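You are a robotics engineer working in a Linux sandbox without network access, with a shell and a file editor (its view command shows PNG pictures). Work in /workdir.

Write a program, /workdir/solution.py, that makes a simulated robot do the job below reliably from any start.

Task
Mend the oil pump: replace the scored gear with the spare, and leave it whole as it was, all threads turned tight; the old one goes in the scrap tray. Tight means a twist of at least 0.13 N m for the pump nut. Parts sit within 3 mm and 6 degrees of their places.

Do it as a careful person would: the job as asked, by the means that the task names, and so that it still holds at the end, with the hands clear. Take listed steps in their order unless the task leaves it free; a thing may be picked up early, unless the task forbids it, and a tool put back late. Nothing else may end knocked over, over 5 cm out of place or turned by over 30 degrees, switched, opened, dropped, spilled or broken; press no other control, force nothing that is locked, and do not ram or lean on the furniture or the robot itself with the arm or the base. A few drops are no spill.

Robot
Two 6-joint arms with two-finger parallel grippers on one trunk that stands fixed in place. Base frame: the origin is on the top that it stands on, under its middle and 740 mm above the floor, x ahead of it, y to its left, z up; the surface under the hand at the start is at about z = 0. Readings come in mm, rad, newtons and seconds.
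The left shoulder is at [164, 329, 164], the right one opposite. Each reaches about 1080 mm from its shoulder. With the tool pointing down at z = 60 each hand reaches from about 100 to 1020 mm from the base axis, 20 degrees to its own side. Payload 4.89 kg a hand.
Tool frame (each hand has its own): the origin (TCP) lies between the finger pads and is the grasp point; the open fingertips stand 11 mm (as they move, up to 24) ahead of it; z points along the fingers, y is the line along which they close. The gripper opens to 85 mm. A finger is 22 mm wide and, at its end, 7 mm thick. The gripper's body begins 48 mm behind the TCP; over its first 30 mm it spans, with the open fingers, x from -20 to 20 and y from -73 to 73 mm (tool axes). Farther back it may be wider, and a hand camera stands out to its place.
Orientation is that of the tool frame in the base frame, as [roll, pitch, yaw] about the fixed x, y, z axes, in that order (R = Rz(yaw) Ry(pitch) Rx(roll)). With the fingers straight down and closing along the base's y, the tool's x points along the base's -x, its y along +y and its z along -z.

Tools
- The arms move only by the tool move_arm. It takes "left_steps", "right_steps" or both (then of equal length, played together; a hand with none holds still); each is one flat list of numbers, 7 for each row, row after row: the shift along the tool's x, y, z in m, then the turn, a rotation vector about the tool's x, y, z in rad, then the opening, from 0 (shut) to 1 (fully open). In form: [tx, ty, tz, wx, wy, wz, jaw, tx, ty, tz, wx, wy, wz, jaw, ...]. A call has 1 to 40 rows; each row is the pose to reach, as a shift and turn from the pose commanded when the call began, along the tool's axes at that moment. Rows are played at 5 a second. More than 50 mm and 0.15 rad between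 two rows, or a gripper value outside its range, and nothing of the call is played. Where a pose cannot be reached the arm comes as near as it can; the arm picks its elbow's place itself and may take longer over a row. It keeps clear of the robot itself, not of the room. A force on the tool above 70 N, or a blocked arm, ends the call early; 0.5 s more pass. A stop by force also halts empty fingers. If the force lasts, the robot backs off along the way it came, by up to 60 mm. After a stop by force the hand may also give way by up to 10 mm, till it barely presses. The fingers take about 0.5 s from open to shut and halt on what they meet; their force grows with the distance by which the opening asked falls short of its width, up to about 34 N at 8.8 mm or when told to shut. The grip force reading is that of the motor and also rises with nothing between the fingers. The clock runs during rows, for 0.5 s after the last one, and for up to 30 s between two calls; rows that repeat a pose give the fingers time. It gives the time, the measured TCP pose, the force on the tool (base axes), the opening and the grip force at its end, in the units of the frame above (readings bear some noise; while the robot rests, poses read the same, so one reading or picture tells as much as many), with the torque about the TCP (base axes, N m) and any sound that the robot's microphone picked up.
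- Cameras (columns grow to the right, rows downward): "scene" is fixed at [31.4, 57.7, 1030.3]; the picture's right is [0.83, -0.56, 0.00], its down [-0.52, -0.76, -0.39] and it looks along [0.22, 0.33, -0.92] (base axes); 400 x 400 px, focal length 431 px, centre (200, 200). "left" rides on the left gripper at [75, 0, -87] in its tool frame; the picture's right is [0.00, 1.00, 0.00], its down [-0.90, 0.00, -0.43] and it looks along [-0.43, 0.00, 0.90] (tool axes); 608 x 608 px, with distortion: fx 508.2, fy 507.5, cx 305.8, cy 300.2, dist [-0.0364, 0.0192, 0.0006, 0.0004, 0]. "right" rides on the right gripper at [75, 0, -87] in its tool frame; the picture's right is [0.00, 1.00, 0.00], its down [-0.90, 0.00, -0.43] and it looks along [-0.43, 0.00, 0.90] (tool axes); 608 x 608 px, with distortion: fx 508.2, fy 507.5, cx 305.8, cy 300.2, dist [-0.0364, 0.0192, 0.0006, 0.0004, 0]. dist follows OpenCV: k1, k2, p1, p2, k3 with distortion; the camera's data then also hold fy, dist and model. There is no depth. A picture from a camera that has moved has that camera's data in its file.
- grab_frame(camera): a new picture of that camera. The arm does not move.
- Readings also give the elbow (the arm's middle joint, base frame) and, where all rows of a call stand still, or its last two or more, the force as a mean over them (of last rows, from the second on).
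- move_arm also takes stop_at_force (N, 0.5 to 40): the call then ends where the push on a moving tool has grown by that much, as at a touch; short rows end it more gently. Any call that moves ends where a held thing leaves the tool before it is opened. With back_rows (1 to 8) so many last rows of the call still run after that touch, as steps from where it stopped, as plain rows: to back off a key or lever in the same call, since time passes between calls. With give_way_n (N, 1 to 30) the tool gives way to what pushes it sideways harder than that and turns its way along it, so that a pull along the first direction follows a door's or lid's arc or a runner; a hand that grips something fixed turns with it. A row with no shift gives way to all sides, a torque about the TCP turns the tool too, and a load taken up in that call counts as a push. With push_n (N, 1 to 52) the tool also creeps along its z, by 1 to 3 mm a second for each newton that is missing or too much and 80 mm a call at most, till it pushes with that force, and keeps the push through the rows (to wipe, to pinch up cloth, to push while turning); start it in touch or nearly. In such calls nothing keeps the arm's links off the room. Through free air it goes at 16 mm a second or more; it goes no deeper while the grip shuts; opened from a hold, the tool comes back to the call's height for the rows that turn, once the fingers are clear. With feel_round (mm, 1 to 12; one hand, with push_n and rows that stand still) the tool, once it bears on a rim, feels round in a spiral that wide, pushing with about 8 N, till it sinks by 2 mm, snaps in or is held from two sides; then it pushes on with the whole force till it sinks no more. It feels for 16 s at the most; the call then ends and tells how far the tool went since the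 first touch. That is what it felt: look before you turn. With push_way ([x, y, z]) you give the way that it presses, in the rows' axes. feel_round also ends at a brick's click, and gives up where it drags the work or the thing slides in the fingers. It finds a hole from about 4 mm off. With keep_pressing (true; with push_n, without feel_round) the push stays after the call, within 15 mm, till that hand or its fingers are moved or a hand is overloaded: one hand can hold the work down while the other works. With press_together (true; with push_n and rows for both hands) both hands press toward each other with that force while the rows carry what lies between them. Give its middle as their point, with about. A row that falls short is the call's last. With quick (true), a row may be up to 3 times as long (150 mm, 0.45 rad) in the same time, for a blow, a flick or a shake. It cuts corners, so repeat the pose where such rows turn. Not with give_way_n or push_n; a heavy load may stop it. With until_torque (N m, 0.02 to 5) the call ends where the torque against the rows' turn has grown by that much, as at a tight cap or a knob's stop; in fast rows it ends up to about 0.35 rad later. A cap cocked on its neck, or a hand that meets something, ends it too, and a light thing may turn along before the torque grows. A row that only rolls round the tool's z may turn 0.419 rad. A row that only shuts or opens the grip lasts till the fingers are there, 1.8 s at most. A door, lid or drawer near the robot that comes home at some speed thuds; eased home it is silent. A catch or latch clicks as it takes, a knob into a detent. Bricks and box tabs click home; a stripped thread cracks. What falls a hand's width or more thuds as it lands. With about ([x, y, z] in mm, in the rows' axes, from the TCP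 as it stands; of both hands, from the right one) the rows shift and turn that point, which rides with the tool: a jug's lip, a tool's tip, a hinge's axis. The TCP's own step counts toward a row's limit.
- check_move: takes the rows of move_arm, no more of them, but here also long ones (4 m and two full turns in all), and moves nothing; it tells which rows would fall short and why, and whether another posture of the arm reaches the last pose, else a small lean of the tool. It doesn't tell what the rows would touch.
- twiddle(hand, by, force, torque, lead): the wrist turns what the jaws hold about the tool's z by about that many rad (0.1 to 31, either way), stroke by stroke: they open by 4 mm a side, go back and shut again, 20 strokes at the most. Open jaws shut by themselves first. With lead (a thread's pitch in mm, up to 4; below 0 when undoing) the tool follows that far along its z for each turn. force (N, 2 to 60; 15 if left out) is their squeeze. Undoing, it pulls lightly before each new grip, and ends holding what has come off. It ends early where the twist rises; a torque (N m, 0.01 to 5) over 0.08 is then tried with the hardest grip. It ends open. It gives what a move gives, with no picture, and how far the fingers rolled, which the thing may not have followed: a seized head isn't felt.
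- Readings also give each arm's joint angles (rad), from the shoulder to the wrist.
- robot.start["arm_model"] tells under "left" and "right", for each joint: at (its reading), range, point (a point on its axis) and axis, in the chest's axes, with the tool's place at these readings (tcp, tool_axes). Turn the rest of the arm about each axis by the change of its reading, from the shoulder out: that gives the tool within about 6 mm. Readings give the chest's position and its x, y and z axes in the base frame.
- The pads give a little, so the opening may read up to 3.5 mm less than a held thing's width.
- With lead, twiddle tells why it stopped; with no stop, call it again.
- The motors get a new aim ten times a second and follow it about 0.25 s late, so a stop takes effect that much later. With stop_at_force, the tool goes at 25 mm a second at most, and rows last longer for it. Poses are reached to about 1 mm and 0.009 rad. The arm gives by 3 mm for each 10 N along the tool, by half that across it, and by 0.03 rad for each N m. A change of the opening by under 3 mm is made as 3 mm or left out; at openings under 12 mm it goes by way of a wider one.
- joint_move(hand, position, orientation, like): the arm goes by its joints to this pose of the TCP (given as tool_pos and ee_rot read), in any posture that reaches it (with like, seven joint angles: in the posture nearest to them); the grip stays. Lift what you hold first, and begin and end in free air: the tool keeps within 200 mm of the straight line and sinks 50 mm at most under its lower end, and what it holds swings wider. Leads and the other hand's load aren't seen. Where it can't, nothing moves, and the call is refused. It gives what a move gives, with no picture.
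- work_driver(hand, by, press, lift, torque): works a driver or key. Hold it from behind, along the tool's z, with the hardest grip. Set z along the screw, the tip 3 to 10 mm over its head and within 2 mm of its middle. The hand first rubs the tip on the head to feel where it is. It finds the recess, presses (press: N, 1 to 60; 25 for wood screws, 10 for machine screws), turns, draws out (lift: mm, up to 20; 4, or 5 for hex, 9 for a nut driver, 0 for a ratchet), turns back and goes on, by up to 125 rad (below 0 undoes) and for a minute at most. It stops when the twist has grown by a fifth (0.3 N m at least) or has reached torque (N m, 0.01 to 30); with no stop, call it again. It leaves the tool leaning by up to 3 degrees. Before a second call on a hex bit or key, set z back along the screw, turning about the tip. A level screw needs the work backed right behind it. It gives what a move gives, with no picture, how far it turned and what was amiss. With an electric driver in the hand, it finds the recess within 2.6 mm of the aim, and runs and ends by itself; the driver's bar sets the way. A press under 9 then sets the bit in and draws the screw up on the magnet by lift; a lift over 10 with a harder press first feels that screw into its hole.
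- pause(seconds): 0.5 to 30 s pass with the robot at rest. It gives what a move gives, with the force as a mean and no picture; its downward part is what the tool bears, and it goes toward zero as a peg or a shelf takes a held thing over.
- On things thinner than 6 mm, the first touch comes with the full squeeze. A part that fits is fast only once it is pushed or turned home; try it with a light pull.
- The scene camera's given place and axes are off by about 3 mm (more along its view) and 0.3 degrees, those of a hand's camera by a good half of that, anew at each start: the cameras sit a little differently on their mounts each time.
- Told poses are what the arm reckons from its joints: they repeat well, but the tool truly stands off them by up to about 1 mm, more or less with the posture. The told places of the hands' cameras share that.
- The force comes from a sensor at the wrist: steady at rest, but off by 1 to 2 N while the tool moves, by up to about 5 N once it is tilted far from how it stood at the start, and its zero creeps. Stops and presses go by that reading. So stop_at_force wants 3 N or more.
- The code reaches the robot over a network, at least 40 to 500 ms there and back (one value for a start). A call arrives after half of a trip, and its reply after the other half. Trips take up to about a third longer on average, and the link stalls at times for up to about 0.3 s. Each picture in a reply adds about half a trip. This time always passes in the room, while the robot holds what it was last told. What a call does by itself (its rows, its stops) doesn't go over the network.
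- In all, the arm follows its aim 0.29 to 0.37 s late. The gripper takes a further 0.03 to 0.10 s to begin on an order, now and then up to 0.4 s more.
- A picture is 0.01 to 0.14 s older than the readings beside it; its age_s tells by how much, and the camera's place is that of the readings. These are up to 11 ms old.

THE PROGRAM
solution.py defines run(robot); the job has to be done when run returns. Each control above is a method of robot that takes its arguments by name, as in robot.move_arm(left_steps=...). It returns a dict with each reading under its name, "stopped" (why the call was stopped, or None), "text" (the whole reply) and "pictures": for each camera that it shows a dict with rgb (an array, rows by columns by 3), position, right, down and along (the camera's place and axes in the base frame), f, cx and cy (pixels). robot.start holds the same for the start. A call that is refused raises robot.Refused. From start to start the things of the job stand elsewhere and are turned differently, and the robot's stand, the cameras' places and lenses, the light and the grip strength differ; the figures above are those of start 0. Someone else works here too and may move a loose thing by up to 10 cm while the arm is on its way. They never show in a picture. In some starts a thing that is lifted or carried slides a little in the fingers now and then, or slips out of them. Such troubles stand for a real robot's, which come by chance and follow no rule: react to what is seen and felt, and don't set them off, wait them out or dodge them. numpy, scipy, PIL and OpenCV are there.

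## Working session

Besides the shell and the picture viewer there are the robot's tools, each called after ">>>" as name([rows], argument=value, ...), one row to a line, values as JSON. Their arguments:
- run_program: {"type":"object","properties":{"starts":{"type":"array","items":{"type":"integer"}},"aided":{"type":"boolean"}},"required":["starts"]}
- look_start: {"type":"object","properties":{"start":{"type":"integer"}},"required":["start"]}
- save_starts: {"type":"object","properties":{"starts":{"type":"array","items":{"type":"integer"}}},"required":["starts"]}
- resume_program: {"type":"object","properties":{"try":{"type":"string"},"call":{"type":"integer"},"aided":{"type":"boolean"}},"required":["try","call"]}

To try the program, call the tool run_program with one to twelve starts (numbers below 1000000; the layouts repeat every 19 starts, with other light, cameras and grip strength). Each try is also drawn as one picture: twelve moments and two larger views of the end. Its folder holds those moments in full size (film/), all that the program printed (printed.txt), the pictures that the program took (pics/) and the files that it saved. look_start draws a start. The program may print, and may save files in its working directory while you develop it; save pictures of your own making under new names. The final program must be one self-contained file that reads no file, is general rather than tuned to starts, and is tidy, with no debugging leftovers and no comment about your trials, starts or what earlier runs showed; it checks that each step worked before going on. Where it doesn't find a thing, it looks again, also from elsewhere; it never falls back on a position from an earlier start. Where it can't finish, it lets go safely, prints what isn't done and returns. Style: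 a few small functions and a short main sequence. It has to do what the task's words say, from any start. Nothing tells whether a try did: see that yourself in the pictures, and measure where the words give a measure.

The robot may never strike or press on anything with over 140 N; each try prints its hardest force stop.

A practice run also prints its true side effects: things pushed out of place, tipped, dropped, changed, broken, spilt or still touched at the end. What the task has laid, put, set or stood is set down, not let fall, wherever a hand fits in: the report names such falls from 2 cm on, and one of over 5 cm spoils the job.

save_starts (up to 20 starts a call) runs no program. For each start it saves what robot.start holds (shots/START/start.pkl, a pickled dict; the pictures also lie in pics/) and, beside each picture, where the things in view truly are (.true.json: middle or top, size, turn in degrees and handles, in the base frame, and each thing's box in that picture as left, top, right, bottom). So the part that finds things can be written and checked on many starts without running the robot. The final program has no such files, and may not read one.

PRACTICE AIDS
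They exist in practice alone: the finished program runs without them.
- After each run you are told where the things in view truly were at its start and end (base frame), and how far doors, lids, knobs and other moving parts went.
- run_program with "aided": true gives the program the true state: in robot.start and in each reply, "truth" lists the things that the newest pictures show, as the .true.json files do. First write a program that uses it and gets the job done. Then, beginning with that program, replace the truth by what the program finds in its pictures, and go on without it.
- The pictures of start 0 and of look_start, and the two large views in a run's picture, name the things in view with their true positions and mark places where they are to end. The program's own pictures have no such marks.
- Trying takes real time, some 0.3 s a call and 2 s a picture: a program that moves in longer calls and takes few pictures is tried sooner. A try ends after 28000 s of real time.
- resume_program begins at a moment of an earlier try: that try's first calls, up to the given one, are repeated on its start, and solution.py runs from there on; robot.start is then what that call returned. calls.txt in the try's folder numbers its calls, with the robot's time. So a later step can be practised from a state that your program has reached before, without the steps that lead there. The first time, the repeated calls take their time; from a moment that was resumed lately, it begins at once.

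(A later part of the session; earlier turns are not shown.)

```bash
cd /workdir; cat src/c_vision.py src/d_hand.py
```

```text
# ---------------------------------------------------------------- pictures

BRASS, RUST, RED, GREY = (46, 12, 0.35, 1), (20, 12, 0.4, 1), (2, 12, 0.4, 1), (0, 180, 0, 0.3)
SIGHT = (-0.54, 0, 0.84)  # from the hand's camera to a thing in the fingers, in the tool frame


def fingertip(width):
    """How far the fingers stand ahead of the TCP at this opening."""
    return np.interp(width, [17, 25, 40, 60, 85], [24, 23.6, 22.4, 18.5, 10.7])


def finger_blocks(width):
    """Corners of convex blocks, in the tool frame, that enclose the fingers and their links."""
    half, tip = width / 2, fingertip(width)
    pad = [(11.5, y, z) for y in (half - 0.8, half + 8) for z in (tip + 0.7, tip - 40)]
    link = [(9, half + 15, tip - 13), (9, half, tip - 13), (14, half, tip - 40), (14, half + 20, tip - 36),
            (15, half + 45, -48), (20, max(half - 30, 0), -62), (20, 75, -62)]
    return [np.vstack([np.multiply(block, (x, y, 1)) for x in (-1, 1)]) for block in (pad, link) for y in (-1, 1)]


class View:
    """A picture of the hand's camera, freed of distortion and colour cast, with its place."""

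    def __init__(self, picture, tool, width, mount, white=None):
        self.lens = np.array([[picture["f"], 0, picture["cx"]], [0, picture["fy"], picture["cy"]], [0, 0, 1]])
        axes = np.c_[picture["right"], picture["down"], picture["along"]]
        self.pose = shift(*picture["position"]) @ turn(*Rotation.from_matrix(axes).as_rotvec()) @ mount
        rgb = cv2.undistort(picture["rgb"], self.lens, np.array(picture["dist"]))
        self.tool, self.size = tool, np.array(rgb.shape[1::-1])
        self.open = np.pad(np.ones(self.size[::-1] - 10, np.uint8), 5)
        for block in finger_blocks(width):
            outline = cv2.convexHull(self.project(apply(tool, block)).round().astype(np.int32))
            cv2.fillConvexPoly(self.open, outline, 0)
        self.white = np.median(rgb[self.open > 0], axis=0) if white is None else white
        self.image = cv2.GaussianBlur((rgb * (100 / self.white)).astype(np.float32), (0, 0), 0.7)
        self.grains = {}

    def project(self, points, pose=None):
        rays = apply(inv(self.pose if pose is None else pose), points) @ self.lens.T
        return rays[..., :2] / np.maximum(rays[..., 2:], 1)

    def ground(self, pixel, z):
        """The point at this height that a pixel shows."""
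        ray = self.pose[:3, :3] @ inv(self.lens) @ np.r_[pixel, 1]
        return place_of(self.pose) + ray * (z - self.pose[2, 3]) / ray[2]

    def sees(self, pixels):
        cells = pixels.round().astype(int).clip(0, self.size - 1)
        return self.open[cells[..., 1], cells[..., 0]] > 0

    def at(self, layer, points):
        """The values of a layer of the picture where these points show."""
        cells = self.project(points).round().astype(int).clip(0, self.size - 1)
        return layer[cells[..., 1], cells[..., 0]]

    def tinted(self, tint):
        """Where the picture has a tint: hue, its tolerance, least and greatest saturation."""
        hue, saturation, _ = cv2.split(cv2.cvtColor(cv2.blur(self.image, (3, 3)), cv2.COLOR_RGB2HSV))
        return (np.abs(wrap(hue - tint[0], 360)) <= tint[1]) & (saturation >= tint[2]) & (saturation <= tint[3])

    def bare(self):
        """Where the picture shows the bare bench: wide stretches of smooth grey."""
        smooth = cv2.GaussianBlur(self.image, (0, 0), 1.2)
        mean = smooth.mean(2)
        plain = (np.hypot(*np.gradient(mean)) < 0.018 * mean + 0.4) & (np.ptp(smooth, axis=2) < 0.13 * mean)
        plain = ndimage.binary_opening(plain & (mean > 40) & (self.open > 0), iterations=2)
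        labels = ndimage.label(plain)[0]
        return plain & (np.bincount(labels.ravel())[labels] > 0.025 * plain.size)

    def grain(self, scale, tint):
        """Edges near a tint as complex numbers of twice their normal's angle, near 1 in size where clear."""
        if (scale, tint) not in self.grains:
            image, near = (cv2.resize(layer.astype(np.float32), None, fx=scale, fy=scale,
                                      interpolation=cv2.INTER_AREA) for layer in (self.image, self.tinted(tint)))
            slope = cv2.Sobel(image, -1, 1, 0) + 1j * cv2.Sobel(image, -1, 0, 1)
            square = ndimage.gaussian_filter((slope ** 2).sum(2), 0.8)
            power = ndimage.gaussian_filter((np.abs(slope) ** 2).sum(2), 0.8)
            gate = cv2.dilate(near, np.ones((7, 7))) * cv2.resize(self.open, near.shape[::-1])
            self.grains[scale, tint] = (square * gate / (power + 4 * np.median(power) + 60)).astype(np.complex64)
        return self.grains[scale, tint]

    def edges(self, shape, pose, others=(), every=1):
        """A shape's edge points that face the camera: their places, pixels, normals and lengths there."""
        eye = place_of(self.pose)
        shown = shape.shown_from(apply(inv(pose), eye), every)
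        for other, place in others:
            if place is not pose and norm((place - pose)[:2, 3]) < shape.radius + other.radius + 60:
                shown = shown[~other.hides(apply(inv(place) @ pose, shape.clear[shown]), apply(inv(place), eye))]
        points = apply(pose, shape.points[shown])
        pixels = self.project(points)
        along = self.project(apply(pose, shape.points[shown] + 0.1 * shape.tangents[shown])) - pixels
        lengths = norm(along, axis=1) + 1e-9
        return points, pixels, along[:, ::-1] * (1, -1) / lengths[:, None], lengths

    def match(self, shape, pose, others, reach):
        """For each edge point that shows, the picture's edge nearby: points, pixels, normals, weights."""
        points, pixels, normals, _ = self.edges(shape, pose, others)
        seen = self.sees(pixels)
        points, pixels, normals = points[seen], pixels[seen], normals[seen]
        if not seen.any():
            return points, pixels, normals, np.zeros(0)
        steps, profile = np.arange(-reach - 1, reach + 1.01, 0.5), 0
        for aside in (-1, 0, 1):
            line = (pixels + aside * normals[:, ::-1] * (1, -1))[:, None] + steps[:, None] * normals[:, None]
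            profile = profile + cv2.remap(self.image, line.astype(np.float32), None, cv2.INTER_CUBIC) / 3
        slope = norm(profile[:, 2:] - profile[:, :-2], axis=2)
        peak = (slope[:, 1:-1] >= slope[:, :-2]) & (slope[:, 1:-1] > slope[:, 2:])
        best = (peak * np.sqrt(slope[:, 1:-1]) * np.exp(-(steps[2:-2] / reach) ** 2)).argmax(1)
        before, top, after = (slope[np.arange(len(points)), best + k] for k in range(3))
        offset = steps[best + 2] + 0.25 * (before - after) / np.minimum(before - 2 * top + after, -1e-6)
        weights = (top >= np.maximum(before, after)) * (top > 3) * top / (top + 8)
        return points, pixels + offset.clip(-reach, reach)[:, None] * normals, normals, weights

    def agreement(self, shape, pose, tint, others=()):
        """How well a shape's edges follow those of the picture: 0 by chance, 1 at best."""
        _, pixels, normals, lengths = self.edges(shape, pose, others)
        seen = self.sees(pixels)
        cells = pixels[seen].round().astype(int)
        accord = (self.grain(1, tint)[cells[:, 1], cells[:, 0]] * (normals[seen] @ (1, -1j)) ** 2).real
        return accord @ lengths[seen] / max(lengths[seen].sum(), 0.4 * lengths.sum(), 1e-6)


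def fit(views, things, give, others=(), axes=np.eye(4), loose_mount=False, reaches=(6, 4, 2.5, 2)):
    """The motion that lays things, as (shape, pose), on the pictures, and that of the camera on its mount.

    give tells how far they may be off along and about the axes, in mm and rad.
    """
    frame = axes.copy()
    frame[:3, 3] = middle_of(*things[0])
    give = np.r_[give, [2, 2, 2, 0.004, 0.004, 0.004] if loose_mount else np.zeros(6)]
    free, told = np.eye(12)[give > 0] * give, [view.pose for view in views]

    def motions(x):
        return frame @ nudge((x @ free)[:6]) @ inv(frame), nudge((x @ free)[6:])

    def misses(x, found, soft):
        motion, mount = motions(x)
        gaps = np.concatenate([((view.project(apply(motion, points), pose @ mount) - pixels) * normals).sum(1) * weights
                               for view, pose, points, pixels, normals, weights in found])
        return np.r_[np.sign(gaps) * soft * np.sqrt(np.log1p((gaps / soft) ** 2)), x]

    x = np.zeros(len(free))
    for reach in reaches:
        motion, found = motions(x)[0], []
        moved = [(shape, motion @ pose) for shape, pose in things]
        for view, pose in zip(views, told):
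            for thing in moved:
                points, *rest = view.match(*thing, [*moved, *others], reach)
                found.append((view, pose, apply(inv(motion), points), *rest))
        x = least_squares(misses, x, args=(found, reach / 4), max_nfev=20).x
        for view, pose in zip(views, told):
            view.pose = pose @ motions(x)[1]
    return motions(x)


def middle_of(shape, pose):
    return apply(pose, (0, 0, shape.height / 2))


def probe(view, shape, pose, windows, scale):
    """Slide a shape across a window of the picture; gives the best score and the pose there."""
    points, pixels, normals, lengths = view.edges(shape, pose, every=1 + len(shape.points) // 700)
    reach = windows.shape[-1] // 2
    cells = ((pixels + 0.5) * scale - 0.5).round().astype(int) + reach + 1
    cells = cells.clip(0, np.array(windows.shape[1::-1]) - 1)
    weights = (lengths * (normals @ (1, -1j)) ** 2 / lengths.sum()).astype(np.complex64)
    scores = np.tensordot(weights, windows[cells[:, 1], cells[:, 0]], 1).real
    step = (np.array(np.unravel_index(scores.argmax(), scores.shape))[::-1] - reach) / scale
    centre = lengths @ points / lengths.sum()
    return scores.max(), shift(*(view.ground(view.project(centre) + step, centre[2]) - centre)) @ pose


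def search(view, shape, tint, rests, allowed, count=4):
    """The likeliest poses of a shape in a picture, among rests shifted to where allowed(pose) holds."""
    if not rests:
        return []
    z = middle_of(shape, rests[0])[2]
    distance = norm(view.ground(view.size / 2, z) - place_of(view.pose))
    scale = min(1, round(24 * distance / view.lens[0, 0] / shape.radius, 2))
    grain = view.grain(scale, tint)
    wide, narrow = (sliding_window_view(np.pad(grain, 2 * reach + 1), (2 * reach + 1,) * 2) for reach in (18, 5))
    busy = cv2.dilate(cv2.blur(np.abs(grain), (30, 30)), np.ones((36, 36))) > 0.12
    found = []
    for row in range(14, grain.shape[0], 32):
        for column in range(14, grain.shape[1], 32):
            tile = shift(*view.ground(np.array([column, row]) / scale, z)[:2])
            if busy[row, column] and allowed(tile @ rests[0], 24 * distance / view.lens[0, 0] / scale):
                found += [probe(view, shape, tile @ rest, wide, scale) for rest in rests]
    distinct = []
    for _, pose in sorted(found, key=score_of, reverse=True):
        middle = middle_of(shape, pose)
        if len(distinct) < 2 * count and allowed(pose, 0) and all(
                norm(middle - other) > 0.6 * shape.radius for other in distinct):
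            distinct.append(middle)
    found = [max((probe(view, shape, shift(*middle[:2]) @ rest, narrow, scale) for rest in rests),
                 key=score_of) for middle in distinct]
    return sorted(found, key=score_of, reverse=True)[:count]


# ---------------------------------------------------------------- the arm

OPEN, SHUT, GAP = 85.0, 0.0, 17.0
DOWN = turn(y=PI)
Z, YAW = np.eye(6)[2:4]
BASES = {"left": np.array([60.0, 420.0]), "right": np.array([60.0, -420.0])}


def pose_of(stance):
    """A stance is x, y, z, yaw, lean and tip of the tool; with no lean and tip the fingers point down."""
    return shift(*stance[:3]) @ turned(Rotation.from_euler("ZYX", stance[3:])) @ DOWN


def stance_of(pose, near):
    """The stance of a tool pose, with its yaw within half a turn of near."""
    yaw, lean, tip = Rotation.from_matrix((pose @ DOWN)[:3, :3]).as_euler("ZYX")
    return np.r_[place_of(pose), near + wrap(yaw - near), lean, tip]


def backed(stance, distance):
    """The stance drawn back along the fingers."""
    return np.r_[apply(pose_of(stance), (0, 0, -distance)), stance[3:]]


def raised(stance, height):
    return np.r_[stance[:2], max(stance[2], height), stance[3:]]


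def rows_along(way, step, swing):
    """The stances that follow the first of a way, at most a step and a swing apart."""
    rows = []
    for start, end in zip(way, way[1:]):
        count = max(1, norm((end - start)[:3]) / step, np.abs(end - start)[3:].sum() / swing)
        rows += list(np.linspace(start, end, int(np.ceil(count)) + 1)[1:])
    return rows


def arch(heights):
    """The numbers of the heights at which a string drawn taut over them bends or ends."""
    corners = [0]
    while corners[-1] < len(heights) - 1:
        rises = heights[corners[-1] + 1:] - heights[corners[-1]] - 0.3
        corners.append(corners[-1] + 1 + (rises / np.arange(1, len(rises) + 1)).argmax())
    return corners


def hand_points(width):
    """Points all through pads, links, body, camera, side box and flange, in the tool frame."""
    half, tip = width / 2, fingertip(width)
    boxes = [((-11, 11), (half + 1, half + 7), (tip - 38, tip)), ((-9, 9), (half + 7, half + 15), (tip - 38, tip - 14)),
             ((-15, 15), (half + 7, half + 29), (-48, tip - 40)), ((-20, 20), (0, 73), (-82, -48)),
             ((55, 91), (0, 24), (-112, -79)), ((91, 102), (0, 24), (-108, -96)), ((-58, -20), (0, 22), (-120, -78)),
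             ((-42, 42), (0, 42), (-104, -98)), ((-45, 45), (0, 45), (-170, -165))]
    points = np.array([point for box in boxes for point in product(
        *(np.linspace(low, high, 2 + int((high - low) / 10)) for low, high in box))])
    return np.vstack([points, points * (1, -1, 1)])


def wrist_joints(pose):
    """The middles of the three housings of the right arm's wrist, from the hand inward."""
    outer = apply(pose, (0, 0, -242))
    arm = outer[:2] - BASES["right"]
    plane = np.arctan2(arm[1], arm[0]) - np.arcsin(min(133 / norm(arm), 1))
    across = np.array([-np.sin(plane), np.cos(plane), 0])
    link = np.cross(across, pose[:3, 2])
    inner = outer + 100 * link / norm(link)
    return outer, inner, inner - 127 * across


def wrist_points(pose):
    """Points under the wrist's housings."""
    return np.array([joint + (x, y, -70) for joint in wrist_joints(pose) for x, y in product((-55, 0, 55), repeat=2)])


def stretch(pose):
    """How far the right arm has to reach beyond what it does with ease."""
    return max(norm(wrist_joints(pose)[2] - np.r_[BASES["right"], 164]) - 740, 0)


class Hand:
    """One arm: where it is, where it was told to be, and what it carries."""

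    def __init__(self, robot, side):
        self.robot, self.side = robot, side
        self.read(robot.start)
        self.aim, self.jaw = self.stance, OPEN
        self.held = self.grip = self.sighted = self.white = None
        self.mount = np.eye(4)

    def call(self, control, **arguments):
        try:
            return getattr(self.robot, control)(**arguments)
        except self.robot.Refused as refusal:
            raise Failed(f"the robot refused: {refusal}") from refusal

    def read(self, reply):
        joints = reply[self.side + "_joint angles"]
        self.pose = shift(*reply[self.side + "_tool_pos"]) @ turned(
            Rotation.from_euler("xyz", reply[self.side + "_ee_rot"]))
        self.stance = stance_of(self.pose, joints[0] - joints[6])
        self.mid_yaw = joints[0]
        self.width = reply[self.side + "_gripper_width"]
        self.push = reply[self.side + "_force"][2]
        self.stopped = reply["stopped"] or ""

    def rows(self, stances):
        """The stances as rows for the robot, with turns that go on smoothly past half a turn."""
        values, spin = [], np.zeros(3)
        for stance in stances:
            step = inv(pose_of(self.aim)) @ pose_of(stance)
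            short = Rotation.from_matrix(step[:3, :3]).as_rotvec()
            long = short * (1 - 2 * PI / norm(short)) if norm(short) > 0.1 else short
            spin = long if norm(long - spin) < norm(short - spin) else short
            values += [*step[:3, 3] / 1000, *spin, self.jaw / OPEN]
        return {self.side + "_steps": [float(value) for value in values]}

    def reaches(self, *way):
        """Whether the arm can go through these stances."""
        rows = self.rows(rows_along([self.aim, *way], 120, 0.6)[:40])
        return "short" not in self.call("check_move", **rows)["text"]

    def go(self, *way, step=42, swing=0.14, **stops):
        """Move through these stances; tells whether one of the stops asked for ended the move."""
        stances = rows_along([self.aim, *way], step, swing)
        for k in range(0, len(stances), 40):
            reply = self.call("move_arm", **self.rows(stances[k:k + 40]), **stops)
            self.read(reply)
            short = "out of reach" in reply["text"]
            self.aim = self.stance if self.stopped or short else stances[k:k + 40][-1]
            if self.held and ("left the tool" in self.stopped or self.width < self.jaw + 4):
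                lost, self.held = self.held, None
                raise Failed(f"the {lost.name} slipped out of the fingers")
            if self.stopped and not (stops and "asked" in self.stopped):
                raise Failed("the arm was " + self.stopped)
            if short:
                raise OutOfReach("the arm does not reach there")
            if self.stopped:
                return True
        return False

    def set_jaw(self, jaw):
        self.jaw = jaw
        self.go(self.aim, self.aim)

    def let_go(self, gap=GAP):
        self.held = None
        self.set_jaw(min(self.width + gap, OPEN))

    def twiddle(self, **options):
        self.held = None
        self.read(self.call("twiddle", hand=self.side, **options))
        self.aim, self.jaw = self.stance, self.width

    def look(self):
        """Take a picture; the hand has to be at rest in free air."""
        reply = self.call("grab_frame", camera=self.side)
        view = View(reply["pictures"][self.side], self.pose, self.width, self.mount, self.white)
        self.aim, self.white = self.stance, view.white
        return view


def park(hand):
    """Swing the left arm out to its side, away from the work."""
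    base = BASES["left"]
    arm = hand.aim[:2] - base
    start = np.arctan2(arm[1], arm[0])
    hand.go(*[np.r_[base + radius * np.array([np.cos(angle), np.sin(angle)]), 420, hand.aim[3] + angle - start, 0, 0]
              for radius, angle in np.linspace((norm(arm), start), (560, 2.1), 13)])
```

```bash
cd /workdir; cat src/e_bench.py
```

```text
# ---------------------------------------------------------------- what is known of the bench

@dataclass(eq=False)
class Part:
    name: str
    shape: Shape
    tint: tuple
    period: float = 2 * PI  # the turn about its axis after which it looks the same
    grasp_z: float = 0.0    # the TCP's height over its foot when it is held
    width: float = 0.0      # its width between the fingers
    pose: np.ndarray = None
    handled: bool = False

    def middle(self):
        return middle_of(self.shape, self.pose)

    def moved(self, pose, motion):
        """The pose after a motion about the part's middle."""
        middle = shift(*middle_of(self.shape, pose))
        return middle @ motion @ inv(middle) @ pose

    def spins(self, pose):
        """The pose, turned about the part's axis in every way that looks different."""
        count = round(self.period / 0.1)
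        return [pose @ turn(z=wrap(k * self.period / count, self.period)) for k in range(count)]

    def grasps(self):
        """Tool poses, in the part's frame, that hold it from above along its axis."""
        first, step = {PLATE: (0, PI), NUT: (PI / 2, FLAT), GEAR: (0, PI / 12)}[self.shape]
        return [shift(z=self.grasp_z) @ turn(z=first + yaw) @ DOWN for yaw in np.arange(0, 2 * PI - 0.01, step)]

    def rests(self, z, tilts):
        """Its poses on a level of this height at these tilts, with its middle over the origin."""
        rests = []
        for slope in tilts:
            pose = turn(y=slope) @ turn(z=TOOTH / 2 * (self.shape is GEAR)) @ shift(z=-self.shape.height / 2)
            pose = shift(z=z - apply(pose, self.shape.points)[:, 2].min()) @ pose
            rests += self.spins(pose) if slope in (0, PI) else [turn(z=k * PI / 24) @ pose for k in range(48)]
        return rests


class Bench:
    """The parts, and maps of where the bench is bare and how high things stand on it."""
    CELL, CORNER, SIZE = 3.0, np.array([-150.0, -450.0]), np.array([300, 360])

    def __init__(self):
        self.body, self.ports = Part("pump", BODY, GREY), Part("ports", PORTS, BRASS)
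        self.tray = Part("scrap tray", TRAY, RED, PI / 2)
        self.plate = Part("end plate", PLATE, GREY, PI, 21.5, 56)
        self.nuts = [Part(name, NUT, BRASS, FLAT, 28.3, 17) for name in ("first nut", "second nut")]
        self.drive, self.scored, self.spare = (Part(name, GEAR, tint, TOOTH, 68, 14) for name, tint in (
            ("drive gear", GREY), ("scored gear", RUST), ("spare gear", GREY)))
        self.parts = [self.body, self.ports, self.tray, self.plate, *self.nuts, self.drive, self.scored, self.spare]
        self.places = np.moveaxis(np.indices(self.SIZE), 0, 2) * self.CELL + self.CORNER
        self.bare = np.zeros(self.SIZE, bool)

    def seat(self, x, z):
        """A pose on the pump's long axis."""
        return self.body.pose @ shift(x, 0, z)

    def cells(self, points):
        cells = np.round((points[..., :2] - self.CORNER) / self.CELL).astype(int).clip(0, self.SIZE - 1)
        return cells[..., 0], cells[..., 1]

    def things(self, *without):
        return [(part.shape, part.pose) for part in self.parts if part.pose is not None and part not in without]

    def note_bare(self, views):
        pixels = [view.project(np.dstack([self.places, np.zeros(self.SIZE)])) for view in views]
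        for view, spots in zip(views, pixels):
            self.bare &= ~view.sees(spots)
        for view, spots in zip(views, pixels):
            self.bare |= cv2.remap(view.bare().astype(np.uint8), spots.astype(np.float32), None, cv2.INTER_NEAREST) > 0

    def heights(self, *without):
        """How high the known parts stand."""
        heights = np.zeros(self.SIZE)
        for shape, pose in self.things(*without):
            cloud = apply(pose, shape.cloud)
            np.maximum.at(heights, self.cells(cloud), cloud[:, 2])
        return ndimage.grey_closing(heights, 2)

    def explained(self):
        """Where the bench is bare or a known part stands."""
        return self.bare | ndimage.maximum_filter(self.heights() > 0, 7)

    def dangers(self, *without):
        """Heights to keep over: known parts and unknown things, which are taken to be tall, with a margin."""
        depth = ndimage.distance_transform_edt(~self.explained()) * self.CELL
        unknown = np.where(depth > self.CELL, (20 + 2 * depth).clip(85, 270), 0)
        return ndimage.maximum_filter(np.maximum(self.heights(*without), unknown), 5)

    def roominess(self, span):
        return ndimage.uniform_filter(self.explained().astype(float), int(span / self.CELL))

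    def hiding_places(self, part, z):
        """A test of whether the part can lie somewhere on the level of this height."""
        heights = self.heights(part)
        likely = (np.abs(heights - z) < 24) & (~self.bare | (heights > 0))
        likely &= self.roominess(2 * part.shape.radius + 80) > 0.55
        distance = ndimage.distance_transform_edt(~likely) * self.CELL if likely.any() else np.full(self.SIZE, np.inf)
        return lambda pose, slack: distance[self.cells(middle_of(part.shape, pose))] <= slack + 5

    def likelihood(self, part, pose):
        """0 if the bench or another part is in the way of this pose, 1 if one of them bears it, else a little less."""
        cloud, others = apply(pose, part.shape.cloud), self.things(part)
        insides = [(shape, shape.cells(apply(inv(place), cloud))) for shape, place in others]
        if cloud[:, 2].min() < -3 or any(shape.core[cells].mean() > 0.04 for shape, cells in insides):
            return 0
        return 1 if cloud[:, 2].min() < 2 or any(shape.fringe[cells].any() for shape, cells in insides) else 0.85

    def is_twin(self, part, pose, view):
        """Whether the picture shows another part of the same shape where it would show this one."""
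        eye = place_of(view.pose)
        ray = middle_of(part.shape, pose) - eye
        return any(shape is part.shape and norm(np.cross(middle_of(shape, place) - eye, ray)) < 13 * norm(ray)
                   for shape, place in self.things(part))

    def free_spots(self, part):
        """Upright poses on the bare bench with room round the part, the handiest first.

        Small parts keep off the pump's sides, where the plate passes.
        """
        room = ndimage.distance_transform_edt(ndimage.binary_closing(self.bare) & (self.heights(part) == 0)) * self.CELL
        crowding = 1 - self.roominess(2 * part.shape.radius + 170)
        centres = self.places[::4, ::4][room[::4, ::4] > 35]
        costs = norm(centres - part.middle()[:2], axis=1) + 600 * crowding[self.cells(centres)]
        costs += 2 * np.maximum(np.abs(norm(centres - BASES["right"], axis=1) - 530) - 170, 0)
        if part is not self.plate:
            costs += 100 * (np.abs((centres - self.body.pose[:2, 3]) @ self.body.pose[:2, 0]) < 115)
        spots = []
        for swing in (0, PI / 2):
            turning = turn(z=heading(self.body.pose) + swing)
            outline = apply(turning, part.shape.points[::8])[:, :2]
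            lack = np.maximum(35 - room[self.cells(centres[:, None] + outline)].min(1), 0)
            spots += [(cost + 40 * swing, shift(*centre) @ turning)
                      for cost, centre in zip((costs + 12 * lack)[lack < 18], centres[lack < 18])]
        distinct = []
        for _, spot in sorted(spots, key=score_of):
            if len(distinct) < 12 and all(norm(place_of(spot - other)) > 30 for other in distinct):
                distinct.append(spot)
        return distinct
```

```bash
cd /workdir; cat src/f_work.py
```

```text
# ---------------------------------------------------------------- looking and handling

# Rounds of stances from which the camera looks straight down at the bench.
SURVEYS = [[np.array([x, y, z, yaw, 0.445, 0]) for x, y, z, yaw in stances] for stances in (
    [(290, 160, 420, 0), (320, 10, 360, 0), (330, 300, 350, -1.3)],
    [(220, 260, 340, -0.6), (400, 200, 350, -0.9), (300, -140, 360, 0)],
    [(470, -60, 360, 0), (480, 130, 360, -0.5), (260, 0, 360, 1.57)])]
YAWS = np.arange(-1.57, 3.7, 0.52)
LEANS = np.linspace(-1.1, 1.1, 45)
FAINT, CLEAR = 0.33, 0.86
# How far a pose may be off along and about the base's axes.
LEVEL, RESTING = (2, 2, 0, 0, 0, 0.05), (3, 3, 0.5, 0.003, 0.003, 0.05)
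LOOSE, FREE = (3, 3, 3, 0.03, 0.03, 0.05), (3, 3, 3, 0.1, 0.1, 0.1)
BACK = 55  # from a grasp to the last look before it
SAG = 6    # how far a part may have slid down in the fingers


def pinches(part):
    """Tool poses in which the fingers can pinch a part as it lies, with its width there and a cost."""
    for (middle, line, width), side in product(PINCHES[part.shape], (1, -1)):
        x, y, z = side * part.pose[:3, :3] @ line
        if abs(z) > 0.6:
            continue
        level = shift(*apply(part.pose, middle)) @ turn(z=np.arctan2(-x, y)) @ turn(x=np.arcsin(z))
        for lean, overlap, aside in product(LEANS[7::3], (4, 10), (0, -6, 6)):
            tool = level @ turn(y=lean) @ DOWN @ shift(aside, 0, overlap - fingertip(width))
            cloud = apply(inv(tool) @ part.pose, part.shape.points)
            between = cloud[(np.abs(cloud[:, 0]) < 12) & (cloud[:, 2] < fingertip(width) + 1)]
            if cloud[:, 2].min() > -42 and np.abs(between[:, 1]).max() < width / 2 + 2.5:
                yield tool, width, 0.5 * abs(lean) + 2 * abs(z) + 2 / overlap + 0.1 * abs(aside) + 0.01 * abs(middle[0])


def landing(shape, grip, width):
    """The best way to put down a part that is held so: its cost and the tool's pose over the origin."""
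    ups = np.c_[np.sin(LEANS), np.zeros(len(LEANS)), -np.cos(LEANS)]
    tilts = np.arccos((ups @ grip[:3, 2]).clip(-1, 1))
    levels = apply(grip, shape.points) @ ups.T
    depth, reach = -levels.min(0), -(hand_points(width) @ ups.T).min(0)
    costs = 3 * tilts + 0.5 * np.abs(LEANS) + np.maximum(reach - depth, 0) * (0.3 if shape is NUT else 3)
    costs += 0.05 * tilts * np.maximum(levels.max(0) - 25, 0)  # a high end would swing against the palm
    costs += (tilts > RIGHTS_ITSELF[shape]) * ((15 if shape is PLATE else 5) + 15 * np.abs(tilts - FALLEN[shape][0]))
    k = costs.argmin()
    tool = turn(y=LEANS[k]) @ DOWN
    return costs[k], shift(*-middle_of(shape, tool @ grip)[:2], max(depth[k], reach[k] + 2)) @ tool


def swung(plate, share):
    """The pose of a slanting plate once it has swung this share of the way to level, about its low end."""
    cloud, axis = apply(plate, PLATE.points), np.cross(plate[:3, 2], (0, 0, 1))
    hinge = shift(*cloud[cloud[:, 2] < cloud[:, 2].min() + 1].mean(0))
    return hinge @ turn(*axis * share * tilt(plate) / norm(axis)) @ inv(hinge) @ plate


def shows_bores(view, plate):
    """Whether the plate shows the dark bores of its underside, and not its bosses."""
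    ring = np.c_[polygon(4, 8, 0, 0, 0), np.full(8, 12 * (plate[2, 2] > 0))]
    bores, face = (view.at(view.image, apply(plate, [ring + (x, 0, 0), ring - (x, 0, 0)])).mean()
                   for x in (SHAFT_X, 42))
    return bores < 0.6 * face


class Worker:
    """The right hand at the bench: finds parts, picks them up and puts them down."""

    def __init__(self, robot):
        self.hand, self.bench = Hand(robot, "right"), Bench()
        self.chosen, self.shunned = [], []  # tool poses of this step, and those of its failed tries
        self.searched = []                  # places where this step has looked in vain

    def choose(self, part, options, back=BACK):
        """Of options (tool pose, width, cost), the cheapest that the arm reaches clear of all but the part."""
        hand, ranked = self.hand, []
        solid, dangers = self.bench.heights(part), self.bench.dangers(part)
        shapes = {width: np.unique(np.vstack([hand_points(width), hand_points(min(width + GAP, OPEN))]), axis=0)
                  for width in {option[1] for option in options}}
        for k, (tool, width, cost) in enumerate(options):
            wrist, yaw = wrist_points(tool), stance_of(tool, 1.0)[3]
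            points = np.vstack([apply(tool, shapes[width]), wrist])
            cells = self.bench.cells(points)
            if (points[:, 2] > solid[cells]).all() and (wrist[:, 2] > dangers[cells][-len(wrist):].clip(0, 150)).all():
                intrusion = np.maximum(dangers[cells] + 3 - points[:, 2], 0)
                cost += 15 * intrusion.mean() + 0.08 * intrusion.max() + stretch(tool) / 40
                cost += 1.5 * sum(norm((tool - other) * (40, 40, 40, 1)) < 20 for other in self.shunned)
                ranked.append((cost + 0.2 * abs(yaw - hand.aim[3]) + 0.3 * abs(yaw - 0.8), k))
        for _, k in sorted(ranked)[:40]:
            stance = stance_of(options[k][0], 1.0)
            if hand.reaches(*self.route(backed(stance, back)), stance):
                self.chosen.append(options[k][0])
                return k, stance
        raise OutOfReach(f"the hand has no room at the {part.name}")

    def route(self, stance):
        """A way for hand and load over everything, from above where they are to this stance or above it."""
        hand = self.hand
        points, dangers = hand_points(max(hand.jaw, hand.width)), self.bench.dangers(hand.held)
        if hand.held:
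            points = np.vstack([points, apply(shift(z=SAG) @ hand.grip, hand.held.shape.points)])
        way = np.array([hand.aim, *rows_along([hand.aim, stance], 5, 0.07)])
        passed = (np.vstack([apply(pose, points), wrist_points(pose)]) for pose in map(pose_of, way))
        needs = way[:, 2] + [(dangers[self.bench.cells(arm)] - arm[:, 2]).max() + 9 for arm in passed]
        way[:, 2] = np.maximum(way[:, 2], ndimage.maximum_filter1d(needs, 11))
        return way[arch(way[:, 2])]

    def come_over(self, stance):
        hand, way = self.hand, self.route(stance)
        if not hand.held:
            hand.go(*way, way[-1])
        elif hand.go(way[0], step=5, stop_at_force=20):
            raise Failed(f"the {hand.held.name} is stuck")
        else:
            hand.go(*way[1:], way[-1], step=15)

    def look_from(self, stance):
        """A picture from this stance, or from as near it as the arm gets."""
        with suppress(OutOfReach):
            self.come_over(stance)
            if self.hand.aim[2] > stance[2] + 1:
                self.hand.go(stance, stance)
        return self.hand.look()

    def survey(self, stances):
        self.hand.set_jaw(OPEN)
        views = [self.look_from(stance) for stance in stances if self.hand.reaches(stance)]
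        self.bench.note_bare(views)
        return views

    def settle(self, part, views, pose, give, reaches=(6, 4, 2.5, 2)):
        """Fit a part to the pictures from this pose on; gives a score, near 1 for a true pose, and the pose."""
        bench, others = self.bench, self.bench.things(part)
        pose = fit(views, [(part.shape, pose)], give, others, reaches=reaches)[0] @ pose
        score = min(view.agreement(part.shape, pose, part.tint, others) for view in views) / CLARITY[part.shape]
        return score * bench.likelihood(part, pose) * (not bench.is_twin(part, pose, views[0])), pose

    def hypotheses(self, part, views, guess):
        """Scored poses near the guess: as guessed, at rest on a known level, then at rest on something unknown."""
        middle = middle_of(part.shape, guess)
        level = self.bench.heights(part)[self.bench.cells(middle)]
        slopes = (0, *FALLEN[part.shape])
        families = [(part.spins(shift(*-middle[:2]) @ guess), LOOSE)]
        families += [(part.rests(z, [slope]), RESTING) for z in {0, level} for slope in slopes]
        families += [(part.rests(z, [slope]), LOOSE if slope in slopes else FREE)
                     for z in level + np.array([14, 2, -12, 26]) if z > 0 for slope in (*slopes, 0.45)]

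        def near(pose, slack):
            return norm(middle_of(part.shape, pose)[:2] - middle[:2]) < 45 + slack

        for rests, give in families:
            for _, pose in search(views[0], part.shape, part.tint, rests, near, 2):
                poses = [pose, part.moved(pose, turn(z=PI))] if 0.6 < tilt(pose) < 2.6 else [pose]
                poses = [self.settle(part, views[:1], pose, LEVEL, (5, 3))[1] for pose in poses]
                yield max((self.settle(part, views, pose, give) for pose in poses), key=score_of)

    def recognise(self, part, views, guess):
        """The part's pose near the guess in two pictures, or None."""
        hits = [(0, guess)]
        for hit in self.hypotheses(part, views, guess):
            hits.append(hit)
            if hit[0] > CLEAR:
                break
        hits.sort(key=score_of, reverse=True)
        jolts = np.random.default_rng(0).normal(0, (2, 2, 3, 0.15, 0.15, 0.15), (3, 12, 6))
        for k, hit in enumerate(hits[:3] if 0.25 < hits[0][0] < 0.75 else []):
            for jolt in jolts[k]:
                hit = max(hit, self.settle(part, views, part.moved(hit[1], nudge(jolt)), FREE), key=score_of)
            hits.append(hit)
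        score, pose = max(hits, key=score_of)
        if part.shape is PLATE and shows_bores(views[0], pose) != (pose[2, 2] < 0):
            score, pose = self.settle(part, views, pose @ shift(z=12) @ turn(x=PI), FREE)
        if score < SURE[part.shape]:
            return None
        upset = tilt(pose) > 0.1 or (part.handled and abs(pose[2, 3] - GEAR_Z) > 3)
        if part is self.bench.spare and upset and self.is_upended(part, views, pose):
            return self.settle(part, views, pose @ shift(z=57) @ turn(x=PI), FREE)[1]
        return pose

    def is_upended(self, gear, views, pose):
        """Whether a gear is the other way round than this pose has it.

        Its teeth sit nearer its foot. Seen from above, they seem 0.7 mm lower on the shaft than they are.
        """
        others, slides = self.bench.things(gear), []
        for piece, other in ((SHAFT, TEETH), (TEETH, SHAFT)):
            motion = fit(views, [(piece, pose)], (0, 0, 2, 0, 0, 0), [(other, pose), *others], axes=pose)[0]
            slides.append((inv(pose) @ motion @ pose)[2, 3])
        return slides[1] - slides[0] + 0.7 * pose[2, 2] > 0.43

    def inspect(self, part, guess):
        """Look at a place from close by, from two sides, and note the part's pose if it is there."""
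        middle = middle_of(part.shape, guess)
        over = shift(z=max(60 + 1.2 * part.shape.radius, 120 - middle[2])) @ DOWN
        self.hand.jaw = OPEN
        stance = self.choose(part, [(shift(*middle) @ turn(z=yaw) @ turn(y=lean) @ over, OPEN, 4 * abs(lean))
                                    for yaw in YAWS for lean in (0, 0.4, -0.3)], back=0)[1]
        aside = np.r_[25 * pose_of(stance)[:3, 1], 0, 0, 0]
        pose = self.recognise(part, [self.look_from(stance + side * aside) for side in (-1, 1)], guess)
        if pose is None:
            return False
        if tilt(pose) < 0.05:
            pose = shift(z=-pose[2, 3] * (pose[2, 3] < 2.5)) @ upright(pose)
        part.pose = pose
        return True

    def candidates(self, part, views, fallen):
        """Where the survey's pictures suggest that the part lies, the likeliest first."""
        bench, hits = self.bench, []
        top = bench.heights(part)[bench.cells(place_of(bench.seat(42, 0)))]
        for z in (0, top) if fallen and part is not bench.tray else (0,):
            rests = part.rests(z, [0]) + (part.rests(z, FALLEN[part.shape])[::2] if fallen else [])
            allowed = bench.hiding_places(part, z)
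            for view in views:
                for score, pose in search(view, part.shape, part.tint, rests, allowed, 6):
                    visits = sum(norm(middle_of(part.shape, pose) - place) < 40 for place in self.searched)
                    if not bench.is_twin(part, pose, view):
                        hits.append((score - 0.15 * visits, pose))
        distinct = []
        for score, pose in sorted(hits, key=score_of, reverse=True):
            middle = middle_of(part.shape, pose)
            if score > 0.2 and bench.likelihood(part, shift(z=12) @ pose) and all(
                    norm(middle - middle_of(part.shape, other)) > 25 for other in distinct):
                distinct.append(pose)
        return distinct[:3]

    def find(self, part):
        """Bring the part's pose up to date: look where it last was, then all over the bench."""
        last = part.pose
        if last is not None and self.inspect(part, last):
            return
        part.pose = None
        for stances, fallen in [(SURVEYS[0], False)] * (last is None) + [(stances, True) for stances in SURVEYS]:
            for guess in self.candidates(part, self.survey(stances), fallen):
                with suppress(OutOfReach):
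                    if self.inspect(part, guess):
                        return
                self.searched.append(middle_of(part.shape, guess))
        part.pose = last
        raise Failed(f"the {part.name} is nowhere to be seen")

    def pick(self, part, options=None):
        """Take hold of a part that was just found, after a last look; by default from above, as it stands."""
        hand = self.hand
        options = options or [(part.pose @ grasp, part.width, 0) for grasp in part.grasps()]
        k, stance = self.choose(part, options)
        hand.jaw = options[k][1] + GAP
        view = self.look_from(backed(stance, BACK))
        score, pose = self.settle(part, [view], part.pose, (1.5, 1.5, 0, 0, 0, 0.03))
        if score < FAINT:
            raise Failed(f"the {part.name} is no longer where it was")
        stance, part.pose = stance_of(pose @ inv(part.pose) @ pose_of(stance), stance[3]), pose
        hand.go(backed(stance, 45))
        if hand.go(backed(stance, 12), stance, step=4, stop_at_force=7):
            raise Failed(f"the fingers met something on their way to the {part.name}")
        self.take_hold(part, options[k][1])

    def take_hold(self, part, width):
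        hand, part.handled = self.hand, True
        hand.set_jaw(width - 11 if width > 25 else SHUT)
        if abs(hand.width - width) > 4.5:
            raise Failed(f"the fingers missed the {part.name}")
        hand.held, hand.grip = part, inv(hand.pose) @ part.pose
        hand.grip = shift(y=-middle_of(part.shape, hand.grip)[1]) @ hand.grip

    def sight_grip(self, guess):
        """The pose in the fingers that the held part shows in a new picture."""
        hand, part = self.hand, self.hand.held
        view, best = hand.look(), (FAINT, None)
        for slide, swing in product((0, 3, 6, 9), (0, -0.12, 0.12)):
            pose = hand.pose @ shift(z=slide + 15) @ turn(y=swing) @ shift(z=-15) @ guess
            pose = fit([view], [(part.shape, pose)], (1.5, 0.4, 2, 0.005, 0.03, 0.03), axes=hand.pose,
                       reaches=(7, 5, 3, 2))[0] @ pose
            best = max(best, (view.agreement(part.shape, pose, part.tint), inv(hand.pose) @ pose), key=score_of)
            if best[0] > 0.55:
                break
        if best[1] is None:
            raise Failed(f"the {part.name} has shifted in the fingers")
        return best[1]

    def check_grip(self):
        """Allow for a slide of the held part in the fingers since it was last sighted."""
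        hand = self.hand
        sighted = self.sight_grip(hand.sighted)
        before, now = (apply(grip, hand.held.shape.points) for grip in (hand.sighted, sighted))
        if norm(np.cross(now - before, SIGHT), axis=1).mean() > 0.85:
            hand.grip, hand.sighted = sighted @ inv(hand.sighted) @ hand.grip, sighted

    def put(self, goals, exact=False):
        """Lower the held part toward one of the goals, till it touches; tells how far short of it it ended.

        A part that has to lie is best laid with its top away from the arm, from where it can be stood up.
        """
        hand, part = self.hand, self.hand.held
        costs = [norm((goal - hand.pose)[:2, 3]) / 100 + 10 * tilt(goal) - 2.5 * goal[1, 2] for goal in goals]
        k, stance = self.choose(part, [(goal @ inv(hand.grip), hand.width, cost) for goal, cost in zip(goals, costs)])
        self.come_over(stance + 8 * Z)
        if exact:
            self.check_grip()
            stance = stance_of(goals[k] @ inv(hand.grip), stance[3])
            hand.go(raised(stance, hand.aim[2]))
        try:
            if not hand.go(stance + 5 * Z, step=2 if exact else 5, stop_at_force=7):
                hand.go(stance - 6 * Z, step=1, stop_at_force=4)
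        finally:
            part.pose = hand.pose @ hand.grip
        return part.pose[2, 3] - goals[k][2, 3]

    def release(self):
        self.hand.let_go()
        self.hand.go(self.hand.aim + 50 * Z)

    def set_down(self):
        """Put the held part on a free spot of the bench, as near upright as the grip allows."""
        hand, bench, part = self.hand, self.bench, self.hand.held
        rest = landing(part.shape, hand.grip, hand.width)[1] @ hand.grip
        slants = part is bench.plate and 0.1 < tilt(rest) < PI / 2
        if slants:
            rest = shift(*-swung(rest, 1)[:2, 3]) @ rest
        turns = np.array([0, PI]) - heading(rest) if part is bench.plate else YAWS
        if self.put([spot @ turn(z=angle) @ rest for spot in bench.free_spots(part) for angle in turns]) > 10:
            bench.bare &= norm(bench.places - part.middle()[:2], axis=2) > 20
            raise Failed(f"something lies where the {part.name} was to go")
        if slants:
            self.swing_level(part)
        self.release()

    def swing_level(self, plate):
        """With its low end on the bench, let the held plate swing level between the fingers."""
        hand, start, ahead = self.hand, plate.pose, fingertip(plate.width) - 5
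        pinch, plate.pose = apply(inv(hand.grip), (0, 0, ahead)), swung(start, 1)
        hand.go(*[backed(np.r_[apply(swung(start, share), pinch), hand.aim[3], hand.aim[4:] * (1 - share)], ahead)
                  for share in np.linspace(0, 1, 12)], step=6, swing=0.07, stop_at_force=25)

    def drag(self, part):
        """Press the shut fingers on a part and draw it away from what hems it in."""
        hand, middle, levels = self.hand, part.middle()[:2], apply(part.pose, part.shape.points)[:, 2]
        around = self.bench.places[self.bench.dangers(part) < levels.min() + 4] - middle
        away = np.exp(-norm(around, axis=1) / 25) @ around
        top, tips = shift(*middle, levels.max()), DOWN @ shift(z=-fingertip(SHUT))
        stance = self.choose(part, [(top @ turn(z=yaw) @ turn(y=lean) @ tips, SHUT, abs(lean))
                                    for yaw in YAWS for lean in LEANS[7::3]])[1]
        hand.jaw = SHUT
        self.look_from(backed(stance, BACK))
        if hand.go(stance + 6 * Z, stance - 8 * Z, step=3, stop_at_force=6):
            hand.go(hand.aim - 3 * Z)
            hand.go(hand.aim + np.r_[50 * away / norm(away), np.zeros(4)], step=5, stop_at_force=30)
        hand.go(backed(hand.aim, BACK))

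    def rearrange(self, part):
        """Pinch a fallen or hemmed-in part wherever it can be had and set it down in the open, or else drag it."""
        with suppress(OutOfReach):
            self.pick(part, [(tool, width, cost + landing(part.shape, inv(tool) @ part.pose, width)[0])
                             for tool, width, cost in pinches(part)])
        if self.hand.held:
            self.set_down()
        else:
            self.drag(part)
        self.find(part)
```

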